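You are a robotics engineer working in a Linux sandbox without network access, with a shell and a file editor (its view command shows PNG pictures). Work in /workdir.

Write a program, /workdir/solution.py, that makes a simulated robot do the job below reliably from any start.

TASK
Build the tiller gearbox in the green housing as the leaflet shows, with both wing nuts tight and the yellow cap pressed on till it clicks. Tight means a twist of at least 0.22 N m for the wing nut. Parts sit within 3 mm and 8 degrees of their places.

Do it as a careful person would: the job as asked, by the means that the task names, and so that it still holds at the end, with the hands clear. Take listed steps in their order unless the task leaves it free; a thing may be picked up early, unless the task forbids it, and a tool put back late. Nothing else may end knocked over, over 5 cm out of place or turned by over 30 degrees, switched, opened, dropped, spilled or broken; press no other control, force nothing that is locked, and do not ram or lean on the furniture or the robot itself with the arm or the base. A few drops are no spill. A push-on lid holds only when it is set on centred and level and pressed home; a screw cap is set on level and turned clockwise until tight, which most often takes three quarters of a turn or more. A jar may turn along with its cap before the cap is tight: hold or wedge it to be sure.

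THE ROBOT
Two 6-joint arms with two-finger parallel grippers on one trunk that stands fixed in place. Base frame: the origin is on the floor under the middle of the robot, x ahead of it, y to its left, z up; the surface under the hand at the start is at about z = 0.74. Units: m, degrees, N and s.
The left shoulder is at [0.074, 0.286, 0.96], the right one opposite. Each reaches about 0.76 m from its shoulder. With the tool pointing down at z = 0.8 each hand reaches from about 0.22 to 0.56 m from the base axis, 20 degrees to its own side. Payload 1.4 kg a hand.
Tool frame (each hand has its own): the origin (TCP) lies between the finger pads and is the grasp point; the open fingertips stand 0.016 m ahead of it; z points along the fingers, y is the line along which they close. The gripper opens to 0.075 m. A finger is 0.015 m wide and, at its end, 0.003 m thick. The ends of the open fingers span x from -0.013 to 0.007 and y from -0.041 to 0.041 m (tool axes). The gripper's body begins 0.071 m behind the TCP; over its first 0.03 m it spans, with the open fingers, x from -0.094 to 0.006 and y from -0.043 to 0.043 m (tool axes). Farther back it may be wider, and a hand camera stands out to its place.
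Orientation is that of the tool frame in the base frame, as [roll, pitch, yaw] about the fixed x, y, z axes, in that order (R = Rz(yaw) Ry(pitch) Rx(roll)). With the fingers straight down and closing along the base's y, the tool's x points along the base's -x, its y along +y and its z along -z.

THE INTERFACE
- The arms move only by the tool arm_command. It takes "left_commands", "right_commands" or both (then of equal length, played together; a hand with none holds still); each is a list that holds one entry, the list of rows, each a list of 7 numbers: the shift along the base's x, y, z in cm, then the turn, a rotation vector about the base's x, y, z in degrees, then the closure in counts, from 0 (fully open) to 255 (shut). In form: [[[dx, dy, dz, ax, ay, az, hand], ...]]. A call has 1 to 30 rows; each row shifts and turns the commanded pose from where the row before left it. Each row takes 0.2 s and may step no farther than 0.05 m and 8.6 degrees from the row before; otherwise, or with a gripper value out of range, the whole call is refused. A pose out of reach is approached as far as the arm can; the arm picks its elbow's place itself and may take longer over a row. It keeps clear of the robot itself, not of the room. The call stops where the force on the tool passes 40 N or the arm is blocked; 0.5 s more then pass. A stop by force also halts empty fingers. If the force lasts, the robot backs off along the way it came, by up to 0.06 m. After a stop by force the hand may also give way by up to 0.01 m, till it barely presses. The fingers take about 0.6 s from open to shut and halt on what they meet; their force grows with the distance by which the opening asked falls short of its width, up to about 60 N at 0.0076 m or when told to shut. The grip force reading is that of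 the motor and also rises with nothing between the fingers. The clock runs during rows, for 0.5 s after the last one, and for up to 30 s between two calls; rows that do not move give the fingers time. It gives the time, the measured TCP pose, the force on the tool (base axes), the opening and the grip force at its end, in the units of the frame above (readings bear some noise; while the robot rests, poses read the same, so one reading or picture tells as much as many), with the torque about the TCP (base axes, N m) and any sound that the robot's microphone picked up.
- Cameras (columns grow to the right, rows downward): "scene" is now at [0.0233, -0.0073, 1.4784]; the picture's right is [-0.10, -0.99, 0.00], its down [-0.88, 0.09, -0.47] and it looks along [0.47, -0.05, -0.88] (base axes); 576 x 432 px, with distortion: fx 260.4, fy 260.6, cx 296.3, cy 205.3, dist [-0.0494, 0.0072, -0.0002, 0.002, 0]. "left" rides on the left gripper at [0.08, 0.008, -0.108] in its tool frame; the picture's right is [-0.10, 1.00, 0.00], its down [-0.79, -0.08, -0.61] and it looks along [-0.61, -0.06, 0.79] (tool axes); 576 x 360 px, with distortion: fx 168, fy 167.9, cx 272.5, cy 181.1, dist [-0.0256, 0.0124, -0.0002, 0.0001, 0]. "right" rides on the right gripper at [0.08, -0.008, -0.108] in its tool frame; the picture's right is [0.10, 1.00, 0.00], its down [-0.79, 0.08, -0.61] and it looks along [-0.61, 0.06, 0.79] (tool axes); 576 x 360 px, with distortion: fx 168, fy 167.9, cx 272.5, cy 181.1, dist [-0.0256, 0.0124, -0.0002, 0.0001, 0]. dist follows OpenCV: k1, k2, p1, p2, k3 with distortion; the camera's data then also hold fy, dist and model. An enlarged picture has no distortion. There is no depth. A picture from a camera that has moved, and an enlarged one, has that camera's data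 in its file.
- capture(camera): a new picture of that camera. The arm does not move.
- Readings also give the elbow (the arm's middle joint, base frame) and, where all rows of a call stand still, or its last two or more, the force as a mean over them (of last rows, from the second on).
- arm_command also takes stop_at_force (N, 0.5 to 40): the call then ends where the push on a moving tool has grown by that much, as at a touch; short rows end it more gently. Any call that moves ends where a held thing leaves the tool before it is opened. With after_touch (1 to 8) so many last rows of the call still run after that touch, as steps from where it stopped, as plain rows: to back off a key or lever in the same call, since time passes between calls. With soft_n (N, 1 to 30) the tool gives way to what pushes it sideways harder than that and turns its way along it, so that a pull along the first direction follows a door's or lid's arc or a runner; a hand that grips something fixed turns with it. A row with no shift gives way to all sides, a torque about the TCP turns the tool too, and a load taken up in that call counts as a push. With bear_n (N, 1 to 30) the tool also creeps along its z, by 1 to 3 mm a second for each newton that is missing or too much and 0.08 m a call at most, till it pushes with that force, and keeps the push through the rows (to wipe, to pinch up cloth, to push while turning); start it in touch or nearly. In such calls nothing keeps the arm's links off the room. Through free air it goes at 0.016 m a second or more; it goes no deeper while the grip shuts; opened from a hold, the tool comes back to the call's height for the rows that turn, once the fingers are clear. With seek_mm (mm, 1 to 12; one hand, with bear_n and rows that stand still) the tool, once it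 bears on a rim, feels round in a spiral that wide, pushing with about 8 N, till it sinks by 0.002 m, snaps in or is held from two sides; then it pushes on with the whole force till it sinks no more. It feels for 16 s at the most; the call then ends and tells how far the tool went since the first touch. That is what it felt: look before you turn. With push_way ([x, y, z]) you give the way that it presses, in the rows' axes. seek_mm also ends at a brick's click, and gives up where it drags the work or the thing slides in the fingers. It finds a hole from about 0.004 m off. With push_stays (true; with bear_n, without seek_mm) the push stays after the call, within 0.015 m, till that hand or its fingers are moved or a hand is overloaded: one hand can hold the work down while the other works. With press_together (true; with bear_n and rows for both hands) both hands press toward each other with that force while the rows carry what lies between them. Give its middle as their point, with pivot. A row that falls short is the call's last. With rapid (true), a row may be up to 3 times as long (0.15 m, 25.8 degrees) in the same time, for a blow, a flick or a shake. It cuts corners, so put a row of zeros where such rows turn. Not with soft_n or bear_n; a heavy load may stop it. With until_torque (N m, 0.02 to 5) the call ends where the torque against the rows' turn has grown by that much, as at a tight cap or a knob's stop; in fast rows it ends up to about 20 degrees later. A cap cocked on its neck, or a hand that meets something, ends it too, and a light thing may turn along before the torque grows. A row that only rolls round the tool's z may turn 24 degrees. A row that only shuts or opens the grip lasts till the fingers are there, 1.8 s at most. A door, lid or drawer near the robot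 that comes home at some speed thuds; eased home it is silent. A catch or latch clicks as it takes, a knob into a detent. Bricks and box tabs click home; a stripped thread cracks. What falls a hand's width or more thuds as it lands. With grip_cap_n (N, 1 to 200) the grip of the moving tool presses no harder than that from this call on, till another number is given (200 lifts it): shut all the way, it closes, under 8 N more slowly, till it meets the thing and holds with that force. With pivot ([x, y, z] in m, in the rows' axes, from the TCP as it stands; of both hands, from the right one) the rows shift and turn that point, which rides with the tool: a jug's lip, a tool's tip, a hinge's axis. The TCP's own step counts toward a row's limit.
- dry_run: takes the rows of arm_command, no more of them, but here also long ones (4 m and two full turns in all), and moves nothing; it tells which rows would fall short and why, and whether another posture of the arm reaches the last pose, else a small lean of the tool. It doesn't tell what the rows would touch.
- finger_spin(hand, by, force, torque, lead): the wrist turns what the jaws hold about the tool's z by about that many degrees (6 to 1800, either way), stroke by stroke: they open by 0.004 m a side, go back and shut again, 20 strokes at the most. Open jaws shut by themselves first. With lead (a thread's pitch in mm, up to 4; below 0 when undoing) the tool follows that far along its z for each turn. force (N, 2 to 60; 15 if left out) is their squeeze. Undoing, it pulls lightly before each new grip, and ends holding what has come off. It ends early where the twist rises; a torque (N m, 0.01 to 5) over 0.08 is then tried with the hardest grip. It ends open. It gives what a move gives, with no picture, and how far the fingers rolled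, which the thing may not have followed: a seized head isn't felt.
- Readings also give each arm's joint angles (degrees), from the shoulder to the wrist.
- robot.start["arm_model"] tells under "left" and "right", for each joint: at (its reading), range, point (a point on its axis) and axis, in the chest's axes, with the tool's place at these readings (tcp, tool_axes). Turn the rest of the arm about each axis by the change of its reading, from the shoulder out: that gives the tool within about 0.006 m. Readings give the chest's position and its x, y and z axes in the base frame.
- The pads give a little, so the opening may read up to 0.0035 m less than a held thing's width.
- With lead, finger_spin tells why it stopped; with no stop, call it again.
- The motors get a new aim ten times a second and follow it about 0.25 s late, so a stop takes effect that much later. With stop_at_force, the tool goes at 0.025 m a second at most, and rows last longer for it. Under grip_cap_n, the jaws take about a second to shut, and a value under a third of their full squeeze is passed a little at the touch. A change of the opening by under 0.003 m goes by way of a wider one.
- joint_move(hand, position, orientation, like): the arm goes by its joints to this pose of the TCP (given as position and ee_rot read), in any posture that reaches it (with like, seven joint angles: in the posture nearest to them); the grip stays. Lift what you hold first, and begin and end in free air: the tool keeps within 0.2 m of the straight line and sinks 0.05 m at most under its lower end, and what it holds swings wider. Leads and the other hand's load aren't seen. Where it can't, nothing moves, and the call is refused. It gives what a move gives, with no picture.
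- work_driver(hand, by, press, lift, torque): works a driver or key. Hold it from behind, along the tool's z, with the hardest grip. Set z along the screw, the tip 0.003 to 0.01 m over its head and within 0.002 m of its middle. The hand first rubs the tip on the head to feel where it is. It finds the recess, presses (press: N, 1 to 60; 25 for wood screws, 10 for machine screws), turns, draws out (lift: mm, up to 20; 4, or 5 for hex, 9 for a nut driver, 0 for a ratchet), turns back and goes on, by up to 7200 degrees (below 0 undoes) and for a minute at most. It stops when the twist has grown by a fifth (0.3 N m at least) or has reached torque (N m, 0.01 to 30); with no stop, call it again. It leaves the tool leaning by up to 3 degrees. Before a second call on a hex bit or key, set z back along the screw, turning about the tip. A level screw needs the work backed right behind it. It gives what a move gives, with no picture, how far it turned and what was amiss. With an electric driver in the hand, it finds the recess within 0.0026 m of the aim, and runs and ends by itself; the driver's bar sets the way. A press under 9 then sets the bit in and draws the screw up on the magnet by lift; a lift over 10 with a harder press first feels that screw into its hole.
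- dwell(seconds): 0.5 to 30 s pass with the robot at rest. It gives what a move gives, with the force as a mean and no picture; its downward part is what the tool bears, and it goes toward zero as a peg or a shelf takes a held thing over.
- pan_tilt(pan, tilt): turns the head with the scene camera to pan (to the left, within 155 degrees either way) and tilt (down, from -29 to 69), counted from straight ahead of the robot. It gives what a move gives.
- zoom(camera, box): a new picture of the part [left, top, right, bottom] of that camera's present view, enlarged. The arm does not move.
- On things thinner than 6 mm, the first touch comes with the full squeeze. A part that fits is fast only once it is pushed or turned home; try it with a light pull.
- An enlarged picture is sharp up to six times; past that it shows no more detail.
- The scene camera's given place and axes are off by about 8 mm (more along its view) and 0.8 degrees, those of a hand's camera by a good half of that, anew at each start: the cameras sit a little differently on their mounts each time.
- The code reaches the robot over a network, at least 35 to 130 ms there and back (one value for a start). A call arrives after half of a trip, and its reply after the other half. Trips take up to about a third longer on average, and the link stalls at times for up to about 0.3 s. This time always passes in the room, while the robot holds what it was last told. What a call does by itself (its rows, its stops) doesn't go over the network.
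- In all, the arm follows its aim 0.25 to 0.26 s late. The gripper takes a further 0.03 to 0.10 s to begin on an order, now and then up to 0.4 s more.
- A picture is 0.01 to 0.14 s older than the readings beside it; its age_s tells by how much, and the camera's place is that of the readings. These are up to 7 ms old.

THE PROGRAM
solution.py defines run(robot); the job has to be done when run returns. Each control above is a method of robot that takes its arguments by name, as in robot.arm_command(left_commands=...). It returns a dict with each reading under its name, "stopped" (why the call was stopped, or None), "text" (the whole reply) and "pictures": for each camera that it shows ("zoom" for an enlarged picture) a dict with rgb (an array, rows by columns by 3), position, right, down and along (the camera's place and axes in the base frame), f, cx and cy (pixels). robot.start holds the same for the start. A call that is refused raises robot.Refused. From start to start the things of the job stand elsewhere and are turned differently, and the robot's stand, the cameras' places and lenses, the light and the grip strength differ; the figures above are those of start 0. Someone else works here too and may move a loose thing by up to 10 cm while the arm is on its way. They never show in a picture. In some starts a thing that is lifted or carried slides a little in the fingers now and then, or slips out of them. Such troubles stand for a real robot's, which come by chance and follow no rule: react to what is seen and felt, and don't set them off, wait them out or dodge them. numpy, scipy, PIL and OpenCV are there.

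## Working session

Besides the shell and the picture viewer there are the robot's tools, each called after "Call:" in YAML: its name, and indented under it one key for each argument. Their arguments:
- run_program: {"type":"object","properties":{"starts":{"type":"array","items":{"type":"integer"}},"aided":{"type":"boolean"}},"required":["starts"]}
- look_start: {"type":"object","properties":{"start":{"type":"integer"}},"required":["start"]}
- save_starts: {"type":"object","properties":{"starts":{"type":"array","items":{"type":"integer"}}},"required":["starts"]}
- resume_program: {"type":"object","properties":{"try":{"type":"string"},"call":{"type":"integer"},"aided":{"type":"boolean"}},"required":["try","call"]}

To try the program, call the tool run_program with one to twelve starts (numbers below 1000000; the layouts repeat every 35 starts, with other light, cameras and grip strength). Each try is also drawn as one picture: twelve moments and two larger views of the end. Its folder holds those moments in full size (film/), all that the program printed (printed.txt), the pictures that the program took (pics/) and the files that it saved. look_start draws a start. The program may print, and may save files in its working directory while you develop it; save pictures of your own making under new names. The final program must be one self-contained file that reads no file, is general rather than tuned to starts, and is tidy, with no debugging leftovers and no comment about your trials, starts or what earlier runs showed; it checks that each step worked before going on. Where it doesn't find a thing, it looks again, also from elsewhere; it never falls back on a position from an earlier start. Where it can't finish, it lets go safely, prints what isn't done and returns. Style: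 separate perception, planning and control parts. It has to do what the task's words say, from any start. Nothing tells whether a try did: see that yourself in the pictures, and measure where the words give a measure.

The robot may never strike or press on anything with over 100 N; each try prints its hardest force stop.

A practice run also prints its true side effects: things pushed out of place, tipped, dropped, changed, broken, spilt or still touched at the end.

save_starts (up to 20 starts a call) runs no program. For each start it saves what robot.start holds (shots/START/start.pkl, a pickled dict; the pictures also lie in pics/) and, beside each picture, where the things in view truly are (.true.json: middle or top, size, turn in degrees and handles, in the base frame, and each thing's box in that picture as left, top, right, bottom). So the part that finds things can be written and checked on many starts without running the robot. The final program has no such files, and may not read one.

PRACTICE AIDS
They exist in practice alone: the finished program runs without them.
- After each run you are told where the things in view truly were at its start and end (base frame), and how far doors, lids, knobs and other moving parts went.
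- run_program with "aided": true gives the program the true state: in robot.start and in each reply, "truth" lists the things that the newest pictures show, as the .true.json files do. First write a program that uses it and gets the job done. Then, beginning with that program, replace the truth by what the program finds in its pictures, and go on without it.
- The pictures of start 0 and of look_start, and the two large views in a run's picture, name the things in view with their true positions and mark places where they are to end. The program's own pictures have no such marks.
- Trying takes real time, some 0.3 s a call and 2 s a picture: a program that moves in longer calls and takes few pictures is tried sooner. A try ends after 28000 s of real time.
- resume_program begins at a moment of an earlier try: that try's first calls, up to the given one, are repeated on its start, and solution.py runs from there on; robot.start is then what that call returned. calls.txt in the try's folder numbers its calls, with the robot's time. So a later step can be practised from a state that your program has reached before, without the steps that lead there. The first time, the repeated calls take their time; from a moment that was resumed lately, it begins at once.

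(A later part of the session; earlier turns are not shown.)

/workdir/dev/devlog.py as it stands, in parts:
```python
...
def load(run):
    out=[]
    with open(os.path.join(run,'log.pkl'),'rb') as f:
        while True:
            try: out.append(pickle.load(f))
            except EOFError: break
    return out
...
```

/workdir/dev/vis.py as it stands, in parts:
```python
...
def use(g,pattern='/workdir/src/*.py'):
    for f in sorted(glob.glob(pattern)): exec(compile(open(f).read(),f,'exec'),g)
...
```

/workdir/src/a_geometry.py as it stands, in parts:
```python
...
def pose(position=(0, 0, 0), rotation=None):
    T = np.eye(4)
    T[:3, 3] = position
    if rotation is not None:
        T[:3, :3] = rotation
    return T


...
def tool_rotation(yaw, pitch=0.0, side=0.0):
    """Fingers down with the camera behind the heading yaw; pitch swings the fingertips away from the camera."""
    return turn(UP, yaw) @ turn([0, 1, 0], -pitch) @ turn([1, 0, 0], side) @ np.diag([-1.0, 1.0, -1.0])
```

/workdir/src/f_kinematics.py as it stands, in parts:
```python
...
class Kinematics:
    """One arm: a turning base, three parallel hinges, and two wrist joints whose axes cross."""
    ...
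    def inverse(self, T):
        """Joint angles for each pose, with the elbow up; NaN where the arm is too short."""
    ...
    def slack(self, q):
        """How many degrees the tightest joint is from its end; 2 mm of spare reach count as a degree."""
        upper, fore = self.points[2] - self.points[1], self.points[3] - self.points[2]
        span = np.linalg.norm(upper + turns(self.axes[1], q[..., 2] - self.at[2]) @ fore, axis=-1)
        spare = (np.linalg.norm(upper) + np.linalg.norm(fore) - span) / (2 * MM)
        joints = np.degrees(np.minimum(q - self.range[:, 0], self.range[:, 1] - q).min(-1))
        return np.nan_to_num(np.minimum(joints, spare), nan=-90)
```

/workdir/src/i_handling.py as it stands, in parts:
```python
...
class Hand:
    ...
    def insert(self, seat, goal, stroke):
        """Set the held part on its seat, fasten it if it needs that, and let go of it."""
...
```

```bash
cd /workdir; cat src/i_handling.py
```

```text
# ======================================================================================
# Control: handling one part
# ======================================================================================

# Where to try a part that is held up: mm aside, the direction from the camera's line of sight, degrees of turn.
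TAPS = [(0, 0, 0), (0, 0, 0), (1.3, 0, 0), (1.3, 180, 0), (1.2, 90, 0.6), (1.2, 270, -0.6), (2.3, 0, 0), (2.3, 180, 0),
        (1.2, 90, -0.6), (1.2, 270, 0.6), (2.2, 50, 0), (2.2, 230, 0), (2.2, 130, 0), (2.2, 310, 0)]


class Hand:
    """An arm at work on the bench, steered by its camera."""

    def __init__(self, arm, head, bench, planner):
        self.arm, self.head, self.bench, self.planner = arm, head, bench, planner
        self.part = self.held = self.hold = self.source = None
        self.aligned = False

    # ---------------------------------------------------------------- looking

    def fix(self, around=None):
        """Look at the housing and take from it where the tool truly is."""
        arm, housing = self.arm, self.bench.housing
        wide = not self.aligned or self.part and self.part.kind is COVER
        view = arm.look(housing.middle if around is None else around, 0.2 if wide else 0.125)
        view.blockers += [(part.shape, part.T) for part in self.bench.loose if part is not self.part]
        view.blockers += [(self.part.shape, arm.T @ self.held)] if self.part else []
        shape, sigma = self.bench.assembly(), freedom(20, 8)
        fit = refine([view], shape, housing.T, sigma, (8, 5, 3, 2)) if self.aligned else Fit(housing.T)
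        if fit.score < 0.55:
            guesses = [raised(turned_about(housing.T, housing.middle, turn(UP, a)), z)
                       for a in (-5, -2.5, 0, 2.5, 5) for z in (-0.02, 0, 0.02)]
            rough = locate(view, shape, guesses, 0.06, sigma, keep=5)
            fit = max(fit, refine([view], shape, rough.T, sigma, (10, 6, 4, 3, 2)), key=lambda f: f.score)
        LOG("fix", "%.2f" % fit.score, fit.count, (difference(fit.T, housing.T) * [1e3, 1e3, 1e3, 57, 57, 57]).round(1), (np.sqrt(np.diag(fit.doubt)) * [1e3, 1e3, 1e3, 57, 57, 57]).round(2))
        if fit.score < 0.4:
            raise Trouble("the hand's camera does not find the housing")
        arm.reconcile(housing.T, fit.T, shape.middle, fit.doubt)
        self.aligned = True
        view.pose, view.blockers = arm.T @ arm.mount, [(Gripper(arm.opening), arm.T)]
        return view

    def find(self, part, within, sigma):
        """Search the hand camera's picture for a part near its known pose."""
        view = self.arm.look(part.middle, max(part.shape.reach + within, 0.03) * 1.5)
        fit = follow_part(self.bench.furnish(view, [part]), part.kind, part.T, within, sigma)
        if part.kind.period < 90:
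            fit.T = fit.T @ spun(spin_between(fit.T, part.T))
        LOG("find", part.kind.name, "%.2f" % fit.score, fit.count, (difference(fit.T, part.T) * [1e3, 1e3, 1e3, 57, 57, 57]).round(1))
        return fit

    def sight(self, part, within):
        """Look at a loose part and bring its pose and the arm's into agreement."""
        lean = 1.5 if min(part.tilt, 180 - part.tilt) < 6 else 8
        fit = self.find(part, within, freedom(8, (lean, lean, 10)))
        if fit.score < 0.4:
            raise Lost("the " + part.kind.name + " is not where it was seen")
        doubt = np.diag(freedom((3, 3, 2), (2 * lean, 2 * lean, 30)) ** 2)
        if np.linalg.norm(fit.T[:2, 3] - part.T[:2, 3]) > 0.014 or angle_between(fit.T[:3, 2], part.T[:3, 2]) > 9:
            doubt *= 100
        part.T = self.arm.reconcile(part.T, fit.T, part.shape.middle, doubt) @ fit.T

    def witness(self):
        """Let the scene camera tell where a large held part is, since that hides the housing from the hand."""
        arm, housing, shape, T = self.arm, self.bench.housing, self.part.shape, self.arm.T @ self.held
        view = self.head.look(housing.middle + 0.03 * UP, 0.14)
        view.blockers = [(Gripper(arm.opening), arm.T), (shape, T)]
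        base = refine([view], self.bench.assembly(), housing.T, freedom(0.5, 0.02), (3, 2))
        view.pose = housing.T @ inv(base.T) @ view.pose
        fit = refine([view], shape, T, freedom(3, 1.5), (10, 6, 4, 3, 2), but=T)
        LOG("witness %.2f %.2f" % (base.score, fit.score), fit.count, (difference(base.T, housing.T)[:3] / MM).round(1), (difference(fit.T, T) * [1e3, 1e3, 1e3, 57, 57, 57]).round(1), (np.sqrt(np.diag(fit.doubt)) * [1e3, 1e3, 1e3, 57, 57, 57]).round(2))
        if fit.score > 0.3:
            arm.reconcile(fit.T, T, shape.middle, fit.doubt + np.diag(freedom(0.2, 0.1) ** 2))

    def inspect(self):
        """Measure how the part sits in the fingers; it may have slid or swung between the pads."""
        arm, part, sigma = self.arm, self.part, freedom((3, 1, 3), (2, 6, 6))
        view = arm.look(apply(arm.T @ self.held, part.shape.middle), part.shape.reach * 1.5 + 0.006)
        view.pose, view.blockers = arm.mount, [(Gripper(self.hold.width), np.eye(4))]
        fit = follow_part(view, part.kind, self.held, 0.006, sigma)
        if fit.score < 0.47:
            step = min(np.degrees(5 * MM / part.shape.reach), 10)
            swung = [turned_about(self.held, self.hold.pad, turn([0, 1, 0], k * step)) for k in range(-5, 6)]
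            fit = max(fit, find_part(view, part.kind, swung, 0.012, sigma, normal=None), key=lambda f: f.score)
        LOG("held", part.kind.name, "%.2f" % fit.score, fit.count, (difference(fit.T, self.held) * [1e3, 1e3, 1e3, 57, 57, 57]).round(1))
        if fit.score < 0.35:
            raise Trouble("the " + part.kind.name + " is not seen in the fingers")
        self.held = fit.T if part.kind.period else fit.T @ spun(spin_between(fit.T, self.held))

    # ---------------------------------------------------------------- moving

    def travel(self, goal, opening=None):
        """Go to a pose by a clear way, with the fingers at an opening if they are empty."""
        arm = self.arm
        path = self.planner.route(arm, goal, max(opening or 0, arm.opening), self.part, self.part and self.held)
        arm.closure = arm.closure if opening is None else closure_for(opening)
        arm.move(path + [goal])

    def align(self):
        """Learn the arm's errors from looks at the housing in several postures."""
        middle, base = self.bench.housing.middle, self.arm.kinematics.base
        for yaw, pitch in ((45, 0), (0, 25), (-45, 10)):
            R = tool_rotation(heading(middle - base) + yaw * np.sign(base[1]), pitch)
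            goal = pose(middle + 0.17 * UP + R[:, 0] * [0.03, 0.03, 0] - R[:, 2] * [0.13, 0.13, 0], R)
            self.travel(self.arm.true_pose(self.planner.lifted(self.arm, goal, 0)))
            self.fix()

    def park(self):
        if np.linalg.norm(self.arm.miss(self.arm.home, np.zeros(3))) > 0.04:
            self.travel(self.arm.home)

    def pick(self, transfer):
        """Take a part and lift it clear of what it stood on; returns False if it lies too unlike the plan for that."""
        arm, part, hold, grip = self.arm, transfer.part, transfer.hold, transfer.grip
        opening = self.planner.opening(part, part.T @ grip, hold)
        self.travel(backed(part.T @ grip, BACK_OFF), opening)
        planned = part.T
        self.sight(part, 0.02)
        shift, angle = gap(part.T, planned)
        if shift > 0.014 or angle > 9:
            return False
        if np.linalg.norm(arm.miss(backed(part.T @ grip, BACK_OFF), hold.pad)) > 7 * MM:
            arm.move([backed(part.T @ grip, BACK_OFF - 0.008)], 0.3)
            self.sight(part, 0.005)
        arm.settle([backed(part.T @ grip, d) for d in (0.022, 0)], hold.pad, 1.3 * MM)
        held = inv(arm.T) @ part.T
        if np.linalg.norm(arm.miss(part.T @ grip, hold.pad)) < 5 * MM:
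            arm.follow([0])
        LOG("gripped %.1f of %.1f" % (arm.opening / MM, hold.width / MM))
        if not -4 * MM < arm.opening - hold.width < 2 * MM:
            self.back_off(opening)
            raise Lost("the fingers missed the " + part.kind.name)
        self.part, self.hold, self.source = part, hold, part.T
        self.held = shifted(held, [0, -apply(held, hold.at)[1], 0])
        up = raised(arm.T, LIFT)
        for _ in range(2):
            arm.move([up], 0.2)
            arm.learn(up, 0.6)
            if arm.miss(up, hold.pad)[2] < 6 * MM:
                break
        self.inspect()
        return True

    def back_off(self, opening):
        """Stop pressing, open the fingers and draw them back."""
        arm, here = self.arm, self.arm.T
        arm.sag = np.zeros(6)
        eased = arm.rows_through([here], 0.3)
        arm.follow(eased + [opening] + arm.rows_through([backed(here, BACK_OFF)] * 2, 0.25, eased[-1]))

    def release(self):
        self.part.T, self.part = self.arm.T @ self.held, None
        self.back_off(self.hold.width + 2 * SPARE)

    def put_down(self, goal):
        """Lower the held part till it is borne, and let go of it."""
        arm, part = self.arm, self.part
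        self.travel(raised(goal, LIFT) @ inv(self.held))
        arm.settle([raised(goal, 8 * MM) @ inv(self.held)], self.held[:3, 3], 2 * MM)
        arm.lower(goal @ inv(self.held), self.held[:3, 3], -8 * MM)
        self.release()
        part.T = goal if goal is self.source else come_to_rest(part.kind, part.T)

    def withdraw(self):
        """Get clear of whatever the hand was at; returns the part if that has slipped out of the fingers."""
        arm, lost = self.arm, None
        if self.part:
            arm.send([0])
            if arm.opening < self.hold.width - 5 * MM:
                lost, self.part = self.part, None
        if self.part:
            arm.sag = np.zeros(6)
            arm.move([arm.true_pose(self.planner.lifted(arm, arm.T, min(arm.T[2, 3] + 0.05, TABLE_Z + 0.16)))], 0.25)
        elif hand_room(arm.T, arm.opening, self.bench.things) < 0.011:
            self.back_off(min(arm.opening + 2 * SPARE, 0.06))
        return lost

    def scan(self, goal, point):
        """Look at a place from close by; returns doubtful finds."""
        self.travel(goal, 0.075)
        return self.bench.detect([self.arm.look(point, 0.16)])

    def mesh(self, seat, goal):
        """The goal with the held gear turned so that its teeth fall between those of the gear before it."""
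        if seat.kind not in (DOUBLE, OUTPUT):
            return goal
        before = next(part for part in self.bench.parts if part.kind is (PINION if seat.kind is DOUBLE else DOUBLE))
        (shape, there), here = ((PINION.shape, 12), 30) if seat.kind is DOUBLE else ((DOUBLE_TOP, 14), 32)
        view = self.bench.furnish(self.arm.look(before.middle, 0.05), [before, self.part])
        view.blockers.append((self.part.shape, self.arm.T @ self.held))
        fits = [refine([view], shape, before.T @ spun(a), freedom((1.5, 1.5, 1), (2, 2, 6)), (4, 3, 2))
                for a in np.arange(6) * 60 / there]
        fit = max(fits, key=lambda f: f.score)
        line = self.bench.housing.T
        wanted = 180 + 180 / here + spin_between(fit.T, line) * there / here
        LOG("mesh", [round(f.score, 2) for f in fits], fit.count, "phase %.1f" % wrap(-spin_between(fit.T, line), 360 / there))
        return goal @ spun(wrap(wanted + spin_between(goal, line), 360 / here))

    def bring(self, seat, goal):
        """Bring the held part over its seat; returns the goal, turned as the part needs it."""
        arm = self.arm
        self.travel(raised(goal, seat.travel + 0.011) @ inv(self.held))
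        self.measure()
        return self.mesh(seat, goal)

    def measure(self):
        """Find anew where the held part is against the housing."""
        self.inspect()
        self.fix()
        if self.part.kind is COVER:
            self.witness()

    def aside(self, reach, angle):
        """A level shift by some mm, at an angle to the camera's line of sight to the held part."""
        sight = self.arm.T[:3, :3] @ (self.held[:3, 3] - self.arm.mount[:3, 3])
        return turn(UP, heading(sight) + angle) @ [reach * MM, 0, 0]

    def feel_in(self, seat, goal, until):
        """Lower the held part to `until` above its goal. Where it is held up, lift it and try a little aside."""
        arm, level, taps = self.arm, seat.travel, 0
        ends = np.array([(-STUD_X, 0, 0), (STUD_X, 0, 0)] if seat.spins else [(0, 0, 0)]) * MM
        for _ in range(16):
            reach, angle, spin = TAPS[taps % len(TAPS)]
            if seat.kind in (DOUBLE, OUTPUT) and level < 0.013:
                reach, spin = 0, wrap(taps * 0.382, 1) * seat.kind.period
            elif not seat.spins:
                spin = 0
            target = shifted(goal, self.aside(reach, angle)) @ spun(spin)
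            if level > seat.travel - 3 * MM:
                arm.settle([raised(target, seat.travel + 3.5 * MM) @ inv(self.held)], apply(self.held, ends), 0.9 * MM)
            else:
                arm.place([raised(target, level + (6 if seat.spins else 3.5) * MM) @ inv(self.held)])
            if taps < 2 or seat.spins:
                self.measure()
            left = arm.lower(target @ inv(self.held), self.held[:3, 3], min(until, 0.8 * MM))
            if left < until:
                return
            level, taps = left, 1 if left < level - 4 * MM and taps else taps + 1
            LOG("held up at %.1f" % (left / MM))
        raise Trouble("the " + seat.name + " does not go in")

    def check(self, part, seat, goal):
        """See whether a part that was let go sits on its seat."""
        view = self.bench.furnish(self.fix(apply(goal, part.shape.middle)), [part])
        fit = fit_part([view], part.kind, goal, freedom((0.7, 0.7, 4), (2, 2, 6)), spans=(6, 4, 3, 2))
        off = difference(fit.T, goal)
        LOG("check %.2f" % fit.score, fit.count, (off * [1e3, 1e3, 1e3, 57, 57, 57]).round(1))
        if fit.score < 0.4 or np.linalg.norm(off[:2]) > 2.5 * MM or off[2] > 2 * MM or angle_between(fit.T[:3, 2], UP) > 6:
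            raise Trouble("the " + seat.name + " is not on its seat")
        part.T, part.seat = fit.T, seat

    def press_home(self):
        """Press the held part down ever harder until it clicks."""
        arm, aim = self.arm, self.arm.aim
        for depth in np.arange(8, 57, 8) * MM:
            clicked = "snap" in arm.heard
            arm.follow([raised(aim, -depth)])
            LOG("press", depth / MM, arm.force)
            if clicked:
                return
        raise Trouble("the " + self.part.kind.name + " does not click")

    def insert(self, seat, goal, stroke):
        """Set the held part on its seat, fasten it if it needs that, and let go of it."""
        part, goal = self.part, self.bring(seat, goal)
        if seat.kind is NUT:
            goal = NutTurner(self, goal, stroke).screw_on(seat)
        else:
            self.arm.heard = ""
            self.feel_in(seat, goal, seat.drop)
            if seat.kind is CAP:
                self.press_home()
            self.release()
        self.check(part, seat, goal)


class NutTurner:
    """Turns a wing nut down its stud, stroke by stroke. Angles run clockwise from where the hand sets the nut on."""

    REST, LEAD, TORQUE = 7.5 * MM, 1.25 * MM, 0.3

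    def __init__(self, hand, goal, stroke):
        self.hand, self.arm, self.nut, self.goal = hand, hand.arm, hand.part, goal
        self.long_end = 187 if stroke == LONG_STROKE else 97
        self.angle = self.turned = 0.0

    @property
    def place(self):
        """The nut's pose on the stud if it had sunk as far as it has, but not turned."""
        return raised(self.goal, max(self.REST - self.LEAD * self.turned / 360, 0))

    def tool(self, angle, rise=0.0):
        return raised(self.place, rise) @ spun(-angle) @ inv(self.hand.held)

    def swing(self, end, rise, opening=None, most=20, **options):
        """Set the fingers and swing the hand about the stud by `most` degrees a row; tells whether a twist stopped it."""
        arm = self.arm
        q = arm.solve(np.array([self.tool(angle) for angle in np.linspace(self.angle, end, 13)]))
        travel = np.degrees(np.abs(np.diff(np.nan_to_num(q), axis=0)).sum(0)) / [5, 5, 5, 7, 7, 20]
        angles = np.linspace(self.angle, end, 2 + int(max(*travel, abs(end - self.angle) / most)))
        steps = [] if opening is None else [arm.aim_for(self.tool(self.angle, MM)), opening]
        stopped = arm.send(steps + [arm.aim_for(self.tool(a, rise)) for a in angles[1:]], rapid=True, **options)["stopped"]
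        self.angle = angles.mean() + spin_between(arm.T @ self.hand.held, self.goal @ spun(-angles.mean()))
        LOG("swing to %.0f: %.0f" % (end, self.angle), "turned %.0f" % self.turned, "w %.1f" % (arm.opening / MM), (arm.miss(self.tool(self.angle), self.hand.held[:3, 3]) / MM).round(1), arm.force, arm.torque)
        if stopped and "torque" not in stopped:
            raise Trouble("the arm was stopped: " + stopped)
        return bool(stopped)

    def twist(self, end, opening, most=20, press=2.5 * MM):
        """Grip the nut and turn it; tells whether it went tight."""
        start = self.angle
        tight = self.swing(end, -press, opening, most, until_torque=self.TORQUE)
        self.turned += self.angle - start
        return tight

    def look(self):
        """Correct the count of turns by how the wings stand; returns by how much the nut lagged."""
        expected, sigma = self.place @ spun(-self.turned), freedom((3, 3, 1.5), (2, 2, 10))
        view = self.hand.bench.furnish(self.arm.look(apply(expected, NUT.shape.middle), 0.035), [self.nut])
        for spins in ((0, 10), np.arange(0, 180, 12)):
            fit = max((refine([view], NUT.shape, expected @ spun(spin), sigma, (8, 5, 3, 2)) for spin in spins),
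                      key=lambda f: f.score)
            if fit.score > 0.45:
                break
        lag = wrap(spin_between(expected, fit.T) - 60, 180) + 60
        LOG("   nut %.2f" % fit.score, ((fit.T[:3, 3] - self.goal[:3, 3]) / MM).round(1), "lag %.0f" % lag)
        if fit.score < 0.3:
            raise Lost("the wing nut is not on its stud")
        self.turned -= lag
        self.nut.T = self.place @ spun(-self.turned)
        return lag

    def start_thread(self, seat):
        """Set the held nut on the stud and give it a first stroke; a light pull tells whether it has caught."""
        arm, hand = self.arm, self.hand
        for reach, angle, _ in TAPS[:8]:
            target = shifted(self.goal, hand.aside(reach, angle))
            arm.settle([raised(target, seat.travel + 3.5 * MM) @ inv(hand.held)], hand.held[:3, 3], 0.9 * MM)
            hand.measure()
            arm.lower(target @ inv(hand.held), hand.held[:3, 3], 2 * MM)
            self.angle = self.turned = 0.0
            cocked = self.twist(self.long_end, None, 12, 5 * MM)
            low = arm.T[2, 3]
            arm.place([self.tool(self.angle, 0.012)])
            LOG("pull: rose %.1f" % ((arm.T[2, 3] - low) / MM), arm.force)
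            if arm.T[2, 3] - low < 6 * MM and not cocked:
                return
            self.swing(0, 0.012)
        raise Trouble("the " + seat.name + " does not catch on its thread")

    def run_down(self):
        """Turn the nut on till a slow stroke with the full squeeze finds it tight."""
        skew, snug = heading(inv(self.hand.held)[:3, 1]) - 90, False
        for _ in range(70):
            start, by_hub = (skew + self.turned) % 90, (skew + self.turned) % 180 < 90
            self.swing(start, MM, NUT_OPENING)
            lag = self.look()
            if abs(lag) > 9:
                snug |= lag > 25
            elif not snug:
                snug = self.twist(self.long_end, 0) if by_hub else self.twist(97, 0.033)
            elif self.twist(start + 30, 0, 2.5):
                return
            else:
                snug = False
        raise Trouble("the wing nut does not go tight")

    def screw_on(self, seat):
        """Returns the nut's pose when it is tight."""
        self.start_thread(seat)
        self.hand.part = None
        self.run_down()
        self.hand.back_off(NUT_OPENING)
        return self.goal @ spun(-self.turned)
```

```bash
cd /workdir; cat src/j_job.py; cat solution.py; cat dev/harness.py dev/stub_full.py dev/ed.py dev/brief.py
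```

```text
# ======================================================================================
# The job
# ======================================================================================

class Job:
    """Fills the seats in the leaflet's order, and starts afresh from a look round when a step goes wrong."""

    def __init__(self, robot):
        arms = [Arm(robot, side) for side in ("left", "right")]
        for arm in arms:
            arm.swing_home()
            arm.calibrate()
        head = Head(robot)
        self.survey = Survey(head)
        self.bench = self.survey.bench
        self.planner = Planner(self.bench, arms)
        self.hands = {arm: Hand(arm, head, self.bench, self.planner) for arm in arms}

    def hand_of(self, arm):
        """A hand that is ready for work, with the other one out of its way."""
        for other in self.hands.values():
            if other.arm is not arm:
                other.park()
        if not self.hands[arm].aligned:
            self.hands[arm].align()
        return self.hands[arm]

    def take_stock(self, thorough):
        """Find all loose parts, from close by where the scene camera does not show them."""
        bench = self.bench
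        for hand in self.hands.values():
            hand.park()
        doubtful, spots = self.survey.look_round()
        LOG("stock", *["%s %.2f %s t%.0f;" % (p.kind.name, p.score, p.middle, p.tilt) for p in bench.loose])
        for point in bench.hiding_places([part.middle for part in doubtful] + spots, thorough):
            if not any(bench.missing(kind) for kind in SMALL_KINDS):
                break
            lookout = self.planner.lookout(point)
            if lookout:
                doubtful += self.hand_of(lookout[0]).scan(lookout[1], point)
                LOG("scanned", point, [kind.name for kind in SMALL_KINDS if bench.missing(kind)])
        for part in sorted(doubtful, key=lambda part: -part.score / part.kind.sure):
            bench.add(part, 0.65)

    def step(self, seat):
        """Move one part toward filling a seat."""
        plan = self.planner.next_move(seat)
        LOG("PLAN", seat.name, plan.arm.side, "cost %.1f" % plan.cost, plan.part.kind.name, plan.part.middle, "lean %.0f" % angle_between((plan.part.T @ plan.grip)[:3, 2], -UP), "" if plan.seat else plan.goal[:3, 3])
        hand = self.hand_of(plan.arm)
        try:
            if not hand.pick(plan):
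                return
        except Lost:
            self.bench.parts.remove(plan.part)
            self.bench.failures.append(plan.part.middle)
            raise
        if plan.seat:
            hand.insert(seat, plan.goal, plan.stroke)
        else:
            hand.put_down(plan.goal)

    def free_hands(self):
        """Get both hands clear and empty."""
        for hand in self.hands.values():
            for _ in range(3):
                try:
                    lost = hand.withdraw()
                    if lost:
                        self.bench.parts.remove(lost)
                    if hand.part:
                        hand.put_down(self.planner.resting_place(hand.arm, hand.part, hand.held, hand.source))
                    hand.park()
                    break
                except Trouble as trouble:
                    print("While getting clear:", trouble)

    def fill(self, seat):
        troubles = 0
        for _ in range(16):
            try:
                if troubles and self.stale or not any(part.kind is seat.kind for part in self.bench.loose):
                    self.take_stock(thorough=troubles > 1)
                    self.stale = False
                self.step(seat)
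            except Trouble as trouble:
                print(f"At the {seat.name}: {trouble}.")
                LOG("TROUBLE", seat.name, trouble)
                troubles, self.stale = troubles + 1, True
                self.free_hands()
            if any(part.seat is seat for part in self.bench.parts) or troubles > 6:
                break
        return any(part.seat is seat for part in self.bench.parts)


def run(robot):
    left = list(SEATS)
    try:
        job = Job(robot)
        while left and job.fill(left[0]):
            left.pop(0)
        job.free_hands()
    except Trouble as trouble:
        print("Giving up:", trouble)
    print("Not done: " + ", ".join(seat.name for seat in left) if left else "The gearbox is built.")
import sys
sys.path.insert(0,'/workdir/dev')
import harness as h, pickle
from harness import g,LOG
globals().update({k:v for k,v in g.items() if not k.startswith('__')})
def run(robot):
    robot=h.begin(robot)
    def go():
        L,R=[Arm(robot,s) for s in ('left','right')]
        for a in (R,L):
            s=np.sign(a.kinematics.base[1]); a.home=pose((0.218,s*0.423,1.08),tool_rotation(s*38)); a.swing_home(); LOG(np.degrees(a.joints))
        h.vis.save('park.png',Head(robot).camera.robot.capture(camera='scene')['pictures']['scene']['rgb'])
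        a=L; K=a.kinematics
        for T in (pose((0.56,0.05,0.88),tool_rotation(-25,30)),pose((0.36,0.15,0.88),tool_rotation(-25,0))):
            q0=a.solve(T); S=np.array([1,1,-1,1,1,1])
            a.move([K.forward(q0-S*np.radians(3))]); a.follow([K.forward(q0-S*np.radians(x)) for x in (2,1,0.5,0)])
            x=0
            for d in (0,0.3,0.3,0.1,0.1,0.6,1.0,0,-0.4,-0.4,-0.4,-0.4,-0.4,-0.4,-0.4,-0.4,-0.2,-1.0,2.5,0.3):
                x+=d; a.follow([K.forward(q0+S*np.radians(x))])
                LOG('aim %.1f'%x,(np.degrees(K.inverse(a.read)-q0)*S).round(2),a.force)
        rng=np.random.default_rng(0); out=[]; plate=[Thing(ROBOT,pose(TABLE_Z*UP))]
        while len(out)<110:
            T=pose((rng.uniform(0.15,0.3),rng.uniform(-0.15,0.5),rng.uniform(0.765,0.85)),tool_rotation(rng.uniform(-180,180),rng.uniform(-40,55)))
            room=hand_room(T,0.04,plate,0.08) if 0 else clearance(spread(T,probes(40)[0]),plate,0,0.08,floor=0)
            if not (K.slack(a.solve(T))>4 and K.slack(a.solve(raised(T,0.2)))>2 and 0.003<room<0.06): continue
            qs=np.linspace(a.joints,a.solve(raised(T,0.2)),5)[1:]; P=[a.aim,*K.forward(qs),T]
            rows=[[*(difference(q,p)[:3]*100).tolist(),*np.degrees(difference(q,p)[3:]).tolist(),120] for p,q in zip(P,P[1:])]
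            r=robot.dry_run(left_commands=[rows]); out.append((T,room,r['text']))
        pickle.dump(out,open('dry.pkl','wb'))
    h.guarded(go)
"""Development harness: module from src, logging, overlays, checkpoints."""
import sys,types,pickle,os,time,io,traceback,numpy as np,cv2
sys.path.insert(0,'/workdir/dev')
import vis
from devlog import Logged
gen=types.ModuleType('gen'); sys.modules['gen']=gen; g=gen.__dict__
vis.use(g)
np.set_printoptions(precision=3,suppress=True,linewidth=200)
R=[None]; T0=time.time(); out=[None]
def LOG(*a):
    if out[0] is None: print(*a); return
    print(f'{R[0].n:4d} {time.time()-T0:4.0f}s',*a,file=out[0],flush=True)
g['LOG']=LOG
pending={}
_refine=g['refine']
def refine(views,shape,T,*a,**k):
    f=_refine(views,shape,T,*a,**k)
    v=views[0]
    if out[0] is not None and v.size[0]>=570 and len(views)==1:
        key=(id(v),id(shape))
        if key not in pending or pending[key][2].score<=f.score: pending[key]=(v,shape,f,v.pose.copy(),list(v.blockers),k.get('but'))
    return f
g['refine']=refine
def flush():
    byview={}
    for v,shape,f,P,B,but in pending.values(): byview.setdefault(id(v),[]).append((v,shape,f,P,B))
    for items in byview.values():
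        v=items[0][0]
        if not hasattr(v,'tag') or v.tag[1]=='scene': continue
        keep=v.pose,v.blockers; v.pose,v.blockers=items[0][3],items[0][4]
        items=sorted(items,key=lambda i:-i[2].score)[:2]
        im=vis.overlay(v,[(s,f.T) for _,s,f,_,_ in items]); v.pose,v.blockers=keep
        cv2.putText(im,f'{v.tag[0]} '+' '.join(f'{f.score:.2f}' for _,_,f,_,_ in items),(3,14),0,0.5,(255,255,0),1,cv2.LINE_AA)
        vis.save(f'dbg/{v.tag[0]:04d}.jpg',im)
    pending.clear()
_look=g['Arm'].look
def look(self,*a,**k):
    flush(); v=_look(self,*a,**k); v.tag=(R[0].n,self.side); return v
g['Arm'].look=look
_hlook=g['Head'].look
def hlook(self,*a,**k):
    flush(); v=_hlook(self,*a,**k); v.tag=(R[0].n,'head'); return v
g['Head'].look=hlook
def named():
    d={}
    for n,o in g.items():
        if isinstance(o,(g['Shape'],g['Kind'])): d[n]=o
        if isinstance(o,g['Kind']): d[n+'.shape']=o.shape
    for k,s in enumerate(g['SEATS']): d[f'seat{k}']=s
    for kind,hs in g['HOLDS'].items():
        for k,h in enumerate(hs): d[f'hold{kind.name}{k}']=h
    return d
def checkpoint(state,label=''):
    ids={id(o):n for n,o in named().items()}; ids[id(R[0])]='robot'
    class P(pickle.Pickler):
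        def persistent_id(s,o): return ids.get(id(o))
    with open(f'ck_{R[0].n}.pkl','wb') as f: P(f).dump(state)
    LOG('CHECKPOINT',R[0].n,label)
def restore(fn):
    d=named(); d['robot']=R[0]
    class U(pickle.Unpickler):
        def persistent_load(s,i): return d[i]
    with open(fn,'rb') as f: return U(f).load()
def begin(robot,first=0):
    R[0]=Logged(robot); R[0].n=first; out[0]=open('out.txt','w'); os.makedirs('dbg',exist_ok=True); return R[0]
def guarded(fn):
    try: fn()
    except Exception:
        LOG(traceback.format_exc()); print(traceback.format_exc()[-600:])
    flush()
import sys
sys.path.insert(0,'/workdir/dev')
import harness as h
def run(robot):
    robot=h.begin(robot)
    h.guarded(lambda: h.g['run'](robot))
def sub(fn,a,b,n=1):
    fn='/workdir/'+fn; s=open(fn).read(); assert a in s,(fn,a); open(fn,'w').write(s.replace(a,b,n))
def between(fn,a,b,new):
    """replace from the start of a up to (not including) b; b=None: to the end"""
    fn='/workdir/'+fn; s=open(fn).read(); i=s.index(a); j=len(s) if b is None else s.index(b,i+1); open(fn,'w').write(s[:i]+new+s[j:])
"""brief.py RUN [first last] : compact log"""
import sys,re,glob
run=sorted(glob.glob(f'/workdir/runs/{sys.argv[1]}*'))[0]; a,b=(map(int,sys.argv[2:4]) if len(sys.argv)>3 else (0,10**9))
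last=None; o=''
for l in open(run+'/out.txt'):
    m=re.match(r'\s*(\d+)\s+(\d+)s (.*)',l)
    if not m: o+='\n'+l.rstrip()[:150]; continue
    n=int(m[1]); t=re.sub(r'\s+',' ',m[3]).replace('[ ','[').replace(' ]',']').replace('-0. ','0 ').replace('-0.]','0]').replace('. ',' ')
    if not a<=n<=b or t.startswith('CHECK'): continue
    if t.startswith('lower'):
        w=t.split(); t=f'v{w[2]}/{w[4]}'+re.search(r'\[.*?\]',t)[0]; o+=' '+t; continue
    if t.startswith('settle'): o+=' ~'+t[7:]; continue
    o+=f'\n{n} '+(f'{m[2]}s ' if t.startswith('PLAN') else '')+t
print(o)
```

```bash
cd /workdir; cat dev/t3.py dev/truthbench.py; cat > dev/t8.py <<'E'
import sys,pickle; sys.path.insert(0,'/workdir/dev')
import vis; vis.use(globals())
np.set_printoptions(precision=3,suppress=True,linewidth=200)
for n in (0,1,5):
  st=pickle.load(open(f'/workdir/shots/{n}/start.pkl','rb'))
  for side in ('left','right'):
    K=Kinematics(st['arm_model'][side],st['chest position']); s=np.sign(K.base[1])
    print(n,side,K.base,np.degrees(K.range).round(0).tolist(), st[side+'_position'], st[side+'_joint angles'])
    if n==0:
      for r,z,p in ((0.2,1.0,0),(0.2,1.03,0),(0.2,1.05,0),(0.2,1.05,20),(0.2,1.08,25),(0.16,1.0,0),(0.14,1.0,0),(0.18,1.04,15)):
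        T=pose(K.base*[1,1,0]+[r*np.cos(0.66),s*r*np.sin(0.66),z],tool_rotation(s*38,p)); q=K.inverse(T); print('  ',r,z,p,np.degrees(q).round(0),K.slack(q).round(1))
E
python3 dev/t8.py
```

```text
import harness as h, time
from harness import g
globals().update({k:v for k,v in g.items() if not k.startswith('__')})
import truthbench
from devlog import load
import sys,vis
class FakeRobot: pass
def bench_for(s):
    run=f'/workdir/runs/007_start{s}'; L=load(run); r=FakeRobot(); r.start=L[0][3]
    for p in r.start['pictures'].values(): p['rgb']=np.zeros((360,576,3),np.uint8)
    arms=[Arm(r,x) for x in ('left','right')]
    w=open(run+'/out.txt').read().split('\n')[2].replace('[',' ').replace(']',' ').split()
    H=pose((float(w[1]),float(w[2]),TABLE_Z),turn(UP,float(w[4]))); b=Bench(H)
    b.fixed+=[Thing(BOARD,H@pose((0.2855,-0.015,0))),Thing(RACK,H@pose((-0.3005,-0.119,0))),Thing(ROBOT,pose((0,0,TABLE_Z))),Thing(LEAFLET,H@pose((0,0.22,0))@pose(rotation=turn([1,0,0],62))@pose((0,0.148,0)))]
    b.parts=[p for p in (truthbench.part_from_truth(g,t) for t in L[6][3]['truth']) if p]
    return b,arms
if __name__=='__main__':
  for s in map(int,sys.argv[1:]):
    b,arms=bench_for(s); pl=Planner(b,arms); o=[]; t0=time.time()
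    for seat in SEATS:
        for _ in range(4):
            if not [p for p in b.loose if p.kind is seat.kind]: break
            t1=time.time()
            try: t=pl.next_move(seat)
            except Trouble as e: o.append(f'NONE-{seat.name}'); break
            part=t.part; lean=lambda T:np.degrees(np.arccos(-(T@t.grip)[2,2]))
            o.append(f'{part.kind.name[:3]}:{t.arm.side[0]}{t.cost:.1f}/{lean(part.T):.0f}/{lean(t.goal):.0f}'+(f's{t.stroke}h{t.hold.width*1e3:.0f}' if t.stroke else '')+('' if t.seat else f'->{t.goal[:2,3].round(2)}t{angle_between(t.goal[:3,2],UP):.0f}({time.time()-t1:.0f}s)'))
            if t.seat: part.T,part.seat=b.housing.T@seat.T,seat; break
            part.T=come_to_rest(part.kind,t.goal)
    print(s,b.housing.T[:2,3],f'{time.time()-t0:.0f}s',*o,flush=True)
"""Bench from saved truth (development only)."""
import json,glob,pickle,numpy as np
NAMES={'flanged bush':'bush','dowel pin':'dowel','red housing gasket':'gasket','gear cover':'cover','yellow blanking cap':'cap'}
def part_from_truth(g,t,offset=0):
    kinds={k.name:k for k in g['HOLDS']}; k=kinds.get(NAMES.get(t['name'],t['name']))
    if k is None: return None
    R=g['turn'](g['UP'],t['yaw'])@g['turn']([0,1,0],t.get('tilt') or 0)
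    return g['Thing'](k.shape,g['pose'](np.array(t['centre'])+offset-R@k.shape.middle,R),k)
0 left [0.06  0.3   0.919] [[-148.0, 173.0], [-88.0, 118.0], [2.0, 175.0], [-88.0, 88.0], [2.0, 178.0], [-118.0, 118.0]] [0.2681, 0.0576, 0.9891] [44.0, 16.8, 0.0, 83.0, 79.7, 90.3, 43.9]
   0.2 1.0 0 [-38.  -6. 106.  80.  90.   0.] 7.7
   0.2 1.03 0 [-38.  -5.  98.  87.  90.   0.] 0.9
   0.2 1.05 0 [-38.  -4.  93.  92.  90.   0.] -3.7
   0.2 1.05 20 [-38. -22. 106.  76.  90.   0.] 11.9
   0.2 1.08 25 [-38. -24. 100.  78.  90.   0.] 9.7
   0.16 1.0 0 [-38. -15. 113.  82.  90.   0.] 6.1
   0.14 1.0 0 [-38. -19. 116.  83.  90.   0.] 4.7
   0.18 1.04 15 [-38. -22. 108.  79.  90.   0.] 8.5
0 right [ 0.06  -0.3    0.919] [[-148.0, 173.0], [-88.0, 118.0], [2.0, 175.0], [-88.0, 88.0], [2.0, 178.0], [-118.0, 118.0]] [0.2298, -0.4979, 0.9882] [-42.3, 3.4, 0.0, 99.3, 76.5, 91.0, -42.1]
   0.2 1.0 0 [-38.  -6. 106.  80.  90.   0.] 7.7
   0.2 1.03 0 [-38.  -5.  98.  87.  90.   0.] 1.0
   0.2 1.05 0 [-38.  -4.  93.  92.  90.   0.] -3.6
   0.2 1.05 20 [-38. -22. 106.  76.  90.   0.] 11.9
   0.2 1.08 25 [-38. -24. 100.  78.  90.   0.] 9.7
   0.16 1.0 0 [-38. -15. 113.  82.  90.   0.] 6.1
   0.14 1.0 0 [-38. -19. 116.  83.  90.   0.] 4.8
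   0.18 1.04 15 [-38. -22. 108.  79.  90.   0.] 8.6
1 left [0.06  0.3   0.919] [[-148.0, 173.0], [-88.0, 118.0], [2.0, 175.0], [-88.0, 88.0], [2.0, 178.0], [-118.0, 118.0]] [0.265, 0.0633, 0.9892] [43.4, 15.6, 0.0, 84.7, 79.5, 89.7, 43.3]
1 right [ 0.06  -0.3    0.919] [[-148.0, 173.0], [-88.0, 118.0], [2.0, 175.0], [-88.0, 88.0], [2.0, 178.0], [-118.0, 118.0]] [0.2992, -0.1486, 0.9886] [27.9, 10.2, 0.0, 91.5, 77.8, 89.6, 27.9]
5 left [0.06  0.3   0.919] [[-148.0, 173.0], [-88.0, 118.0], [2.0, 175.0], [-88.0, 88.0], [2.0, 178.0], [-118.0, 118.0]] [0.2575, 0.0964, 1.0215] [40.3, 9.9, 0.0, 84.3, 85.4, 90.3, 40.3]
5 right [ 0.06  -0.3    0.919] [[-148.0, 173.0], [-88.0, 118.0], [2.0, 175.0], [-88.0, 88.0], [2.0, 178.0], [-118.0, 118.0]] [0.2898, -0.1673, 1.0126] [25.7, 7.0, 0.0, 89.7, 82.9, 89.7, 25.8]
```

```bash
cd /workdir; sed -i 's/pose((0.218,s\*0.423,1.08),tool_rotation(s\*38))/pose((0.218,s*0.423,1.03),tool_rotation(s*38,15))/' solution.py; grep -n "a.home" solution.py
```

```text
11:            s=np.sign(a.kinematics.base[1]); a.home=pose((0.218,s*0.423,1.03),tool_rotation(s*38,15)); a.swing_home(); LOG(np.degrees(a.joints))
```

Call:
run_program:
  starts: [1]

```text
start 1: the program ran to its end; ended at 71 s after 159 calls; force stops 0; side effects: none; picture: runs/022_start1/film.png
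truly, at the start (base frame, m): flanged bush middle [0.552, -0.137, 0.76], turned -148.0 degrees; flanged bush middle [0.345, 0.089, 0.751], turned -139.0 degrees; flanged bush middle [0.604, 0.125, 0.751], turned 69.0 degrees; input pinion middle [0.284, -0.159, 0.78], turned -104.0 degrees; double gear middle [0.464, -0.061, 0.772], turned -137.0 degrees; output gear middle [0.442, -0.187, 0.793], turned 119.0 degrees; dowel pin middle [0.347, -0.2, 0.761], turned 57.0 degrees; dowel pin middle [0.451, -0.387, 0.752], turned 59.0 degrees; red housing gasket middle [0.35, 0.38, 0.758], turned -90.0 degrees; gear cover middle [0.572, 0.417, 0.761], turned 99.0 degrees; wing nut middle [0.358, -0.027, 0.749], turned 12.0 degrees; wing nut middle [0.619, -0.103, 0.749], turned 95.0 degrees; yellow blanking cap middle [0.365, -0.346, 0.746], turned 68.0 degrees
truly, at the end (base frame, m): flanged bush middle [0.552, -0.137, 0.76], turned -148.0 degrees; flanged bush middle [0.345, 0.089, 0.751], turned -139.0 degrees; flanged bush middle [0.604, 0.125, 0.751], turned 69.0 degrees; input pinion middle [0.284, -0.159, 0.78], turned -104.0 degrees; double gear middle [0.464, -0.061, 0.772], turned -137.0 degrees; output gear middle [0.442, -0.187, 0.793], turned 119.0 degrees; dowel pin middle [0.347, -0.2, 0.761], turned 57.0 degrees; dowel pin middle [0.451, -0.387, 0.752], turned 59.0 degrees; red housing gasket middle [0.35, 0.38, 0.758], turned -90.0 degrees; gear cover middle [0.572, 0.417, 0.761], turned 99.0 degrees; wing nut middle [0.358, -0.027, 0.749], turned 12.0 degrees; wing nut middle [0.619, -0.103, 0.749], turned 95.0 degrees; yellow blanking cap middle [0.365, -0.346, 0.746], turned 68.0 degrees; gearbox leaflet middle [0.792, 0.216, 0.873], turned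 -84.0 degrees
```

```bash
cd /workdir; cat runs/022_start1/out.txt | cut -c1-130; cat > dev/t8.py <<'E'
import pickle,numpy as np,re
D=pickle.load(open('/workdir/runs/022_start1/dry.pkl','rb'))
print(D[0][2]); 
for T,room,t in sorted(D,key=lambda d:d[1]):
    bad='body' in t
    if bad: print('%.1f'%(room*1e3),T[:3,3].round(3),T[:3,2].round(2),T[:3,0].round(2), re.findall(r'[Rr]ow \d',t))
print([round(r*1e3) for T,r,t in sorted(D,key=lambda d:d[1]) if 'body' not in t])
print(set(re.sub(r'[\d.]+','N',t)[:200] for _,_,t in D))
E
python3 dev/t8.py
```

```text
   1    1s [-37.5 -18.4 107.6  75.9  90.1   0.4]
   2    3s [-36.5 -18.5 107.9  75.7  90.7   1.5]
   8    8s aim 0.0 [-0.19 -0.44 -0.17 -0.43 -0.29 -0.52] [-0.9  0.7 -0.6]
   9    8s aim 0.3 [-0.02  0.4   0.81  0.5  -0.21 -0.01] [-1.7  1.3  0.9]
  10    9s aim 0.6 [0.47 0.43 0.84 0.51 0.03 0.41] [ 1.8 -0.6  1.4]
  11    9s aim 0.7 [0.46 0.42 0.76 0.43 0.02 0.4 ] [-0.1  0.   0.7]
  12   10s aim 0.8 [0.53 1.08 1.26 0.71 0.65 0.65] [ 6.4 -4.3  1. ]
  13   10s aim 1.4 [1.21 1.51 1.84 1.69 1.19 1.35] [-4.9  3.1 -0.4]
  14   10s aim 2.4 [2.36 1.94 1.7  1.79 2.2  2.38] [-4.5  3.  -2. ]
  15   11s aim 2.4 [2.3  1.84 1.6  1.68 2.08 2.32] [-1.8  1.2 -1.3]
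  16   11s aim 2.0 [2.08 1.84 1.99 2.07 2.07 2.3 ] [-0.7  0.5  0.6]
  17   12s aim 1.6 [1.75 1.91 2.05 1.93 1.78 1.75] [ 1.4 -1.2  0.5]
  18   12s aim 1.2 [1.32 1.49 0.97 1.05 1.53 1.45] [ 2.6 -1.2 -0.5]
  19   13s aim 0.8 [0.97 1.34 0.75 0.85 1.13 0.87] [-4.1  1.8 -0.9]
  20   13s aim 0.4 [0.67 1.38 1.99 1.54 1.   0.77] [ 4.8 -2.7  0.3]
  21   14s aim 0.0 [0.06 0.87 0.79 0.62 0.21 0.24] [ 5.3 -2.3  0.9]
  22   14s aim -0.4 [-0.19  0.38  0.33  0.14  0.05 -0.43] [ 2.8 -1.2  0.5]
  23   14s aim -0.8 [-0.79  0.17  0.17 -0.01 -0.6  -0.51] [-2.6  1.6 -0.3]
  24   15s aim -1.0 [-0.89 -0.19 -0.4  -0.41 -0.79 -0.86] [ 1.  -0.9  0. ]
  25   15s aim -2.0 [-1.9  -1.35 -2.12 -2.08 -1.61 -1.9 ] [-0.8  0.6 -0.5]
  26   16s aim 0.5 [ 0.25 -0.21 -0.16 -0.05  0.23  0.04] [-0.9  0.6  0.9]
  27   16s aim 0.8 [0.66 0.35 0.4  0.37 0.62 0.58] [-1.1  0.8 -0.2]
  30   18s aim 0.0 [-0.26  0.13  0.54  0.2  -0.3  -0.26] [-0.3 -0.3  0.3]
  31   19s aim 0.3 [0.15 0.18 0.55 0.38 0.4  0.15] [-0.4  0.8  0.1]
  32   19s aim 0.6 [0.32 0.54 0.69 0.45 0.39 0.22] [-0.6  0.9  0.8]
  33   19s aim 0.7 [0.32 0.54 0.69 0.45 0.39 0.22] [-0.1  0.2 -0.5]
  34   20s aim 0.8 [0.51 0.61 0.79 0.49 0.39 0.41] [-0.4 -0.5 -0.6]
  35   20s aim 1.4 [1.26 1.15 1.16 0.97 1.26 1.06] [-0.6 -0.5  0.2]
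  36   21s aim 2.4 [2.12 2.14 2.2  1.88 2.   1.92] [-0.6  0.5 -0.3]
  37   21s aim 2.4 [2.11 2.15 2.23 1.89 2.   1.91] [-1.   0.4 -0.5]
  38   22s aim 2.0 [2.02 2.17 2.51 2.06 2.   1.92] [-1.8 -0.1  0.2]
  39   22s aim 1.6 [1.84 2.13 2.23 1.71 1.82 1.74] [ 2.1 -0.6 -0.8]
  40   22s aim 1.2 [1.52 2.04 1.94 1.79 1.71 1.52] [-1.5  0.5 -0.2]
  41   23s aim 0.8 [1.14 1.64 1.58 1.31 1.34 1.14] [ 1.3 -0.6  0.1]
  42   23s aim 0.4 [0.71 0.98 0.63 0.59 0.96 0.81] [ 3.  -0.9 -1.9]
  43   24s aim 0.0 [0.29 0.49 0.01 0.05 0.58 0.49] [-0.4 -0.5 -0.5]
  44   24s aim -0.4 [-0.22 -0.12 -0.43 -0.21  0.2   0.08] [ 1.7 -0.2 -0.2]
  45   25s aim -0.8 [-0.46 -0.26 -0.62 -0.66 -0.2  -0.66] [ 0.5 -0.5 -0.7]
  46   25s aim -1.0 [-0.76 -0.51 -0.79 -0.89 -0.6  -0.96] [ 0.5 -0.4 -1.4]
  47   26s aim -2.0 [-1.92 -1.27 -1.28 -1.5  -1.61 -1.92] [ 1.7 -1.5  0.3]
  48   26s aim 0.5 [0.35 0.16 0.49 0.54 0.59 0.35] [-3.   3.   0.3]
  49   27s aim 0.8 [0.42 0.39 0.52 0.45 0.49 0.42] [-0.5  0.8 -1. ]
every row is in reach
3.1 [0.153 0.494 0.79 ] [ 0.2  -0.05 -0.98] [-0.95  0.24 -0.2 ] ['row 5', 'row 5']
3.5 [0.275 0.073 0.806] [ 0.18  0.09 -0.98] [0.87 0.45 0.2 ] ['row 5', 'row 5']
3.8 [0.18  0.078 0.779] [-0.07 -0.03 -1.  ] [-0.89 -0.45  0.07] ['row 5', 'row 5']
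4.9 [0.205 0.098 0.786] [-0.  0. -1.] [-0.28  0.96  0.  ] ['row 5', 'row 5']
6.1 [0.216 0.062 0.836] [-0.08 -0.13 -0.99] [ 0.53  0.84 -0.16] ['row 5', 'row 5']
7.0 [0.285 0.465 0.798] [ 0.67  0.35 -0.66] [-0.59 -0.3  -0.75] ['row 5', 'row 5']
7.1 [ 0.195 -0.062  0.845] [-0.2  -0.55 -0.81] [ 0.28  0.76 -0.58] ['row 5', 'row 5']
7.5 [0.213 0.031 0.809] [-0.37 -0.36 -0.86] [ 0.62  0.59 -0.52] ['row 5', 'row 5']
9.2 [ 0.168 -0.047  0.777] [-0.13  0.02 -0.99] [-0.98  0.14  0.13] ['row 5', 'row 5']
9.8 [0.217 0.114 0.791] [-0.04 -0.37 -0.93] [ 0.11  0.92 -0.37] ['row 5', 'row 5']
16.5 [0.25  0.367 0.809] [ 0.04 -0.09 -1.  ] [ 0.36 -0.93  0.1 ] ['row 5', 'row 5']
16.5 [ 0.227 -0.119  0.773] [ 0.12 -0.64 -0.76] [-0.14  0.75 -0.65] ['row 5', 'row 5']
17.0 [0.204 0.482 0.776] [-0.13  0.17 -0.98] [ 0.61 -0.76 -0.22] ['row 5', 'row 5']
17.9 [0.272 0.252 0.817] [ 0.18 -0.29 -0.94] [ 0.48 -0.81  0.34] ['row 5', 'row 5']
19.2 [0.221 0.461 0.778] [-0.3   0.49 -0.82] [ 0.43 -0.69 -0.57] ['row 5', 'row 5']
19.3 [0.222 0.142 0.802] [-0.06 -0.46 -0.89] [ 0.11  0.88 -0.46] ['row 5', 'row 5']
20.6 [0.217 0.32  0.768] [-0.04 -0.17 -0.98] [-0.22 -0.96  0.17] ['row 5', 'row 5']
31.0 [ 0.201 -0.15   0.806] [-0.4  -0.32 -0.86] [-0.67 -0.54  0.52] ['row 5', 'row 5']
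[5, 6, 6, 7, 7, 8, 9, 9, 10, 11, 12, 12, 12, 14, 14, 15, 16, 16, 16, 16, 16, 16, 18, 18, 20, 20, 20, 21, 22, 22, 23, 23, 23, 24, 24, 24, 24, 26, 26, 27, 28, 28, 28, 30, 31, 31, 33, 33, 33, 33, 34, 34, 34, 34, 34, 35, 37, 37, 38, 39, 39, 39, 39, 41, 41, 42, 42, 42, 42, 42, 44, 46, 46, 47, 49, 49, 50, 50, 51, 52, 53, 53, 53, 55, 55, 56, 56, 57, 58, 58, 59, 59]
{"left hand would fall short: row N (row N: the arm would meet the robot's body; short by N m and N degrees; no clear posture reaches the last pose from here; it does with the tool turned by [-N, -N, -N", "left hand would fall short: row N (row N: the arm would meet the robot's body; short by N m and N degrees; no clear posture reaches the last pose from here; it does with the tool turned by [N, N, -N] ", "left hand would fall short: row N (row N: the arm would meet the robot's body; short by N m and N degrees; no clear posture reaches the last pose from here; it does with the tool turned by [N, N, N] d", "left hand would fall short: row N (row N: the arm would meet the robot's body; short by N m and N degrees; another posture of the arm reaches the last pose)", "left hand would fall short: row N (row N: the arm would meet the robot's body; short by N m and N degrees; no clear posture reaches the last pose from here)", 'every row is in reach', "left hand would fall short: row N (row N: the arm would meet the robot's body; short by N m and N degrees; no clear posture reaches the last pose from here; it does with the tool turned by [-N, N, -N]", "left hand would fall short: row N (row N: the arm would meet the robot's body; short by N m and N degrees; no clear posture reaches the last pose from here; it does with the tool turned by [-N, N, N] "}
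```

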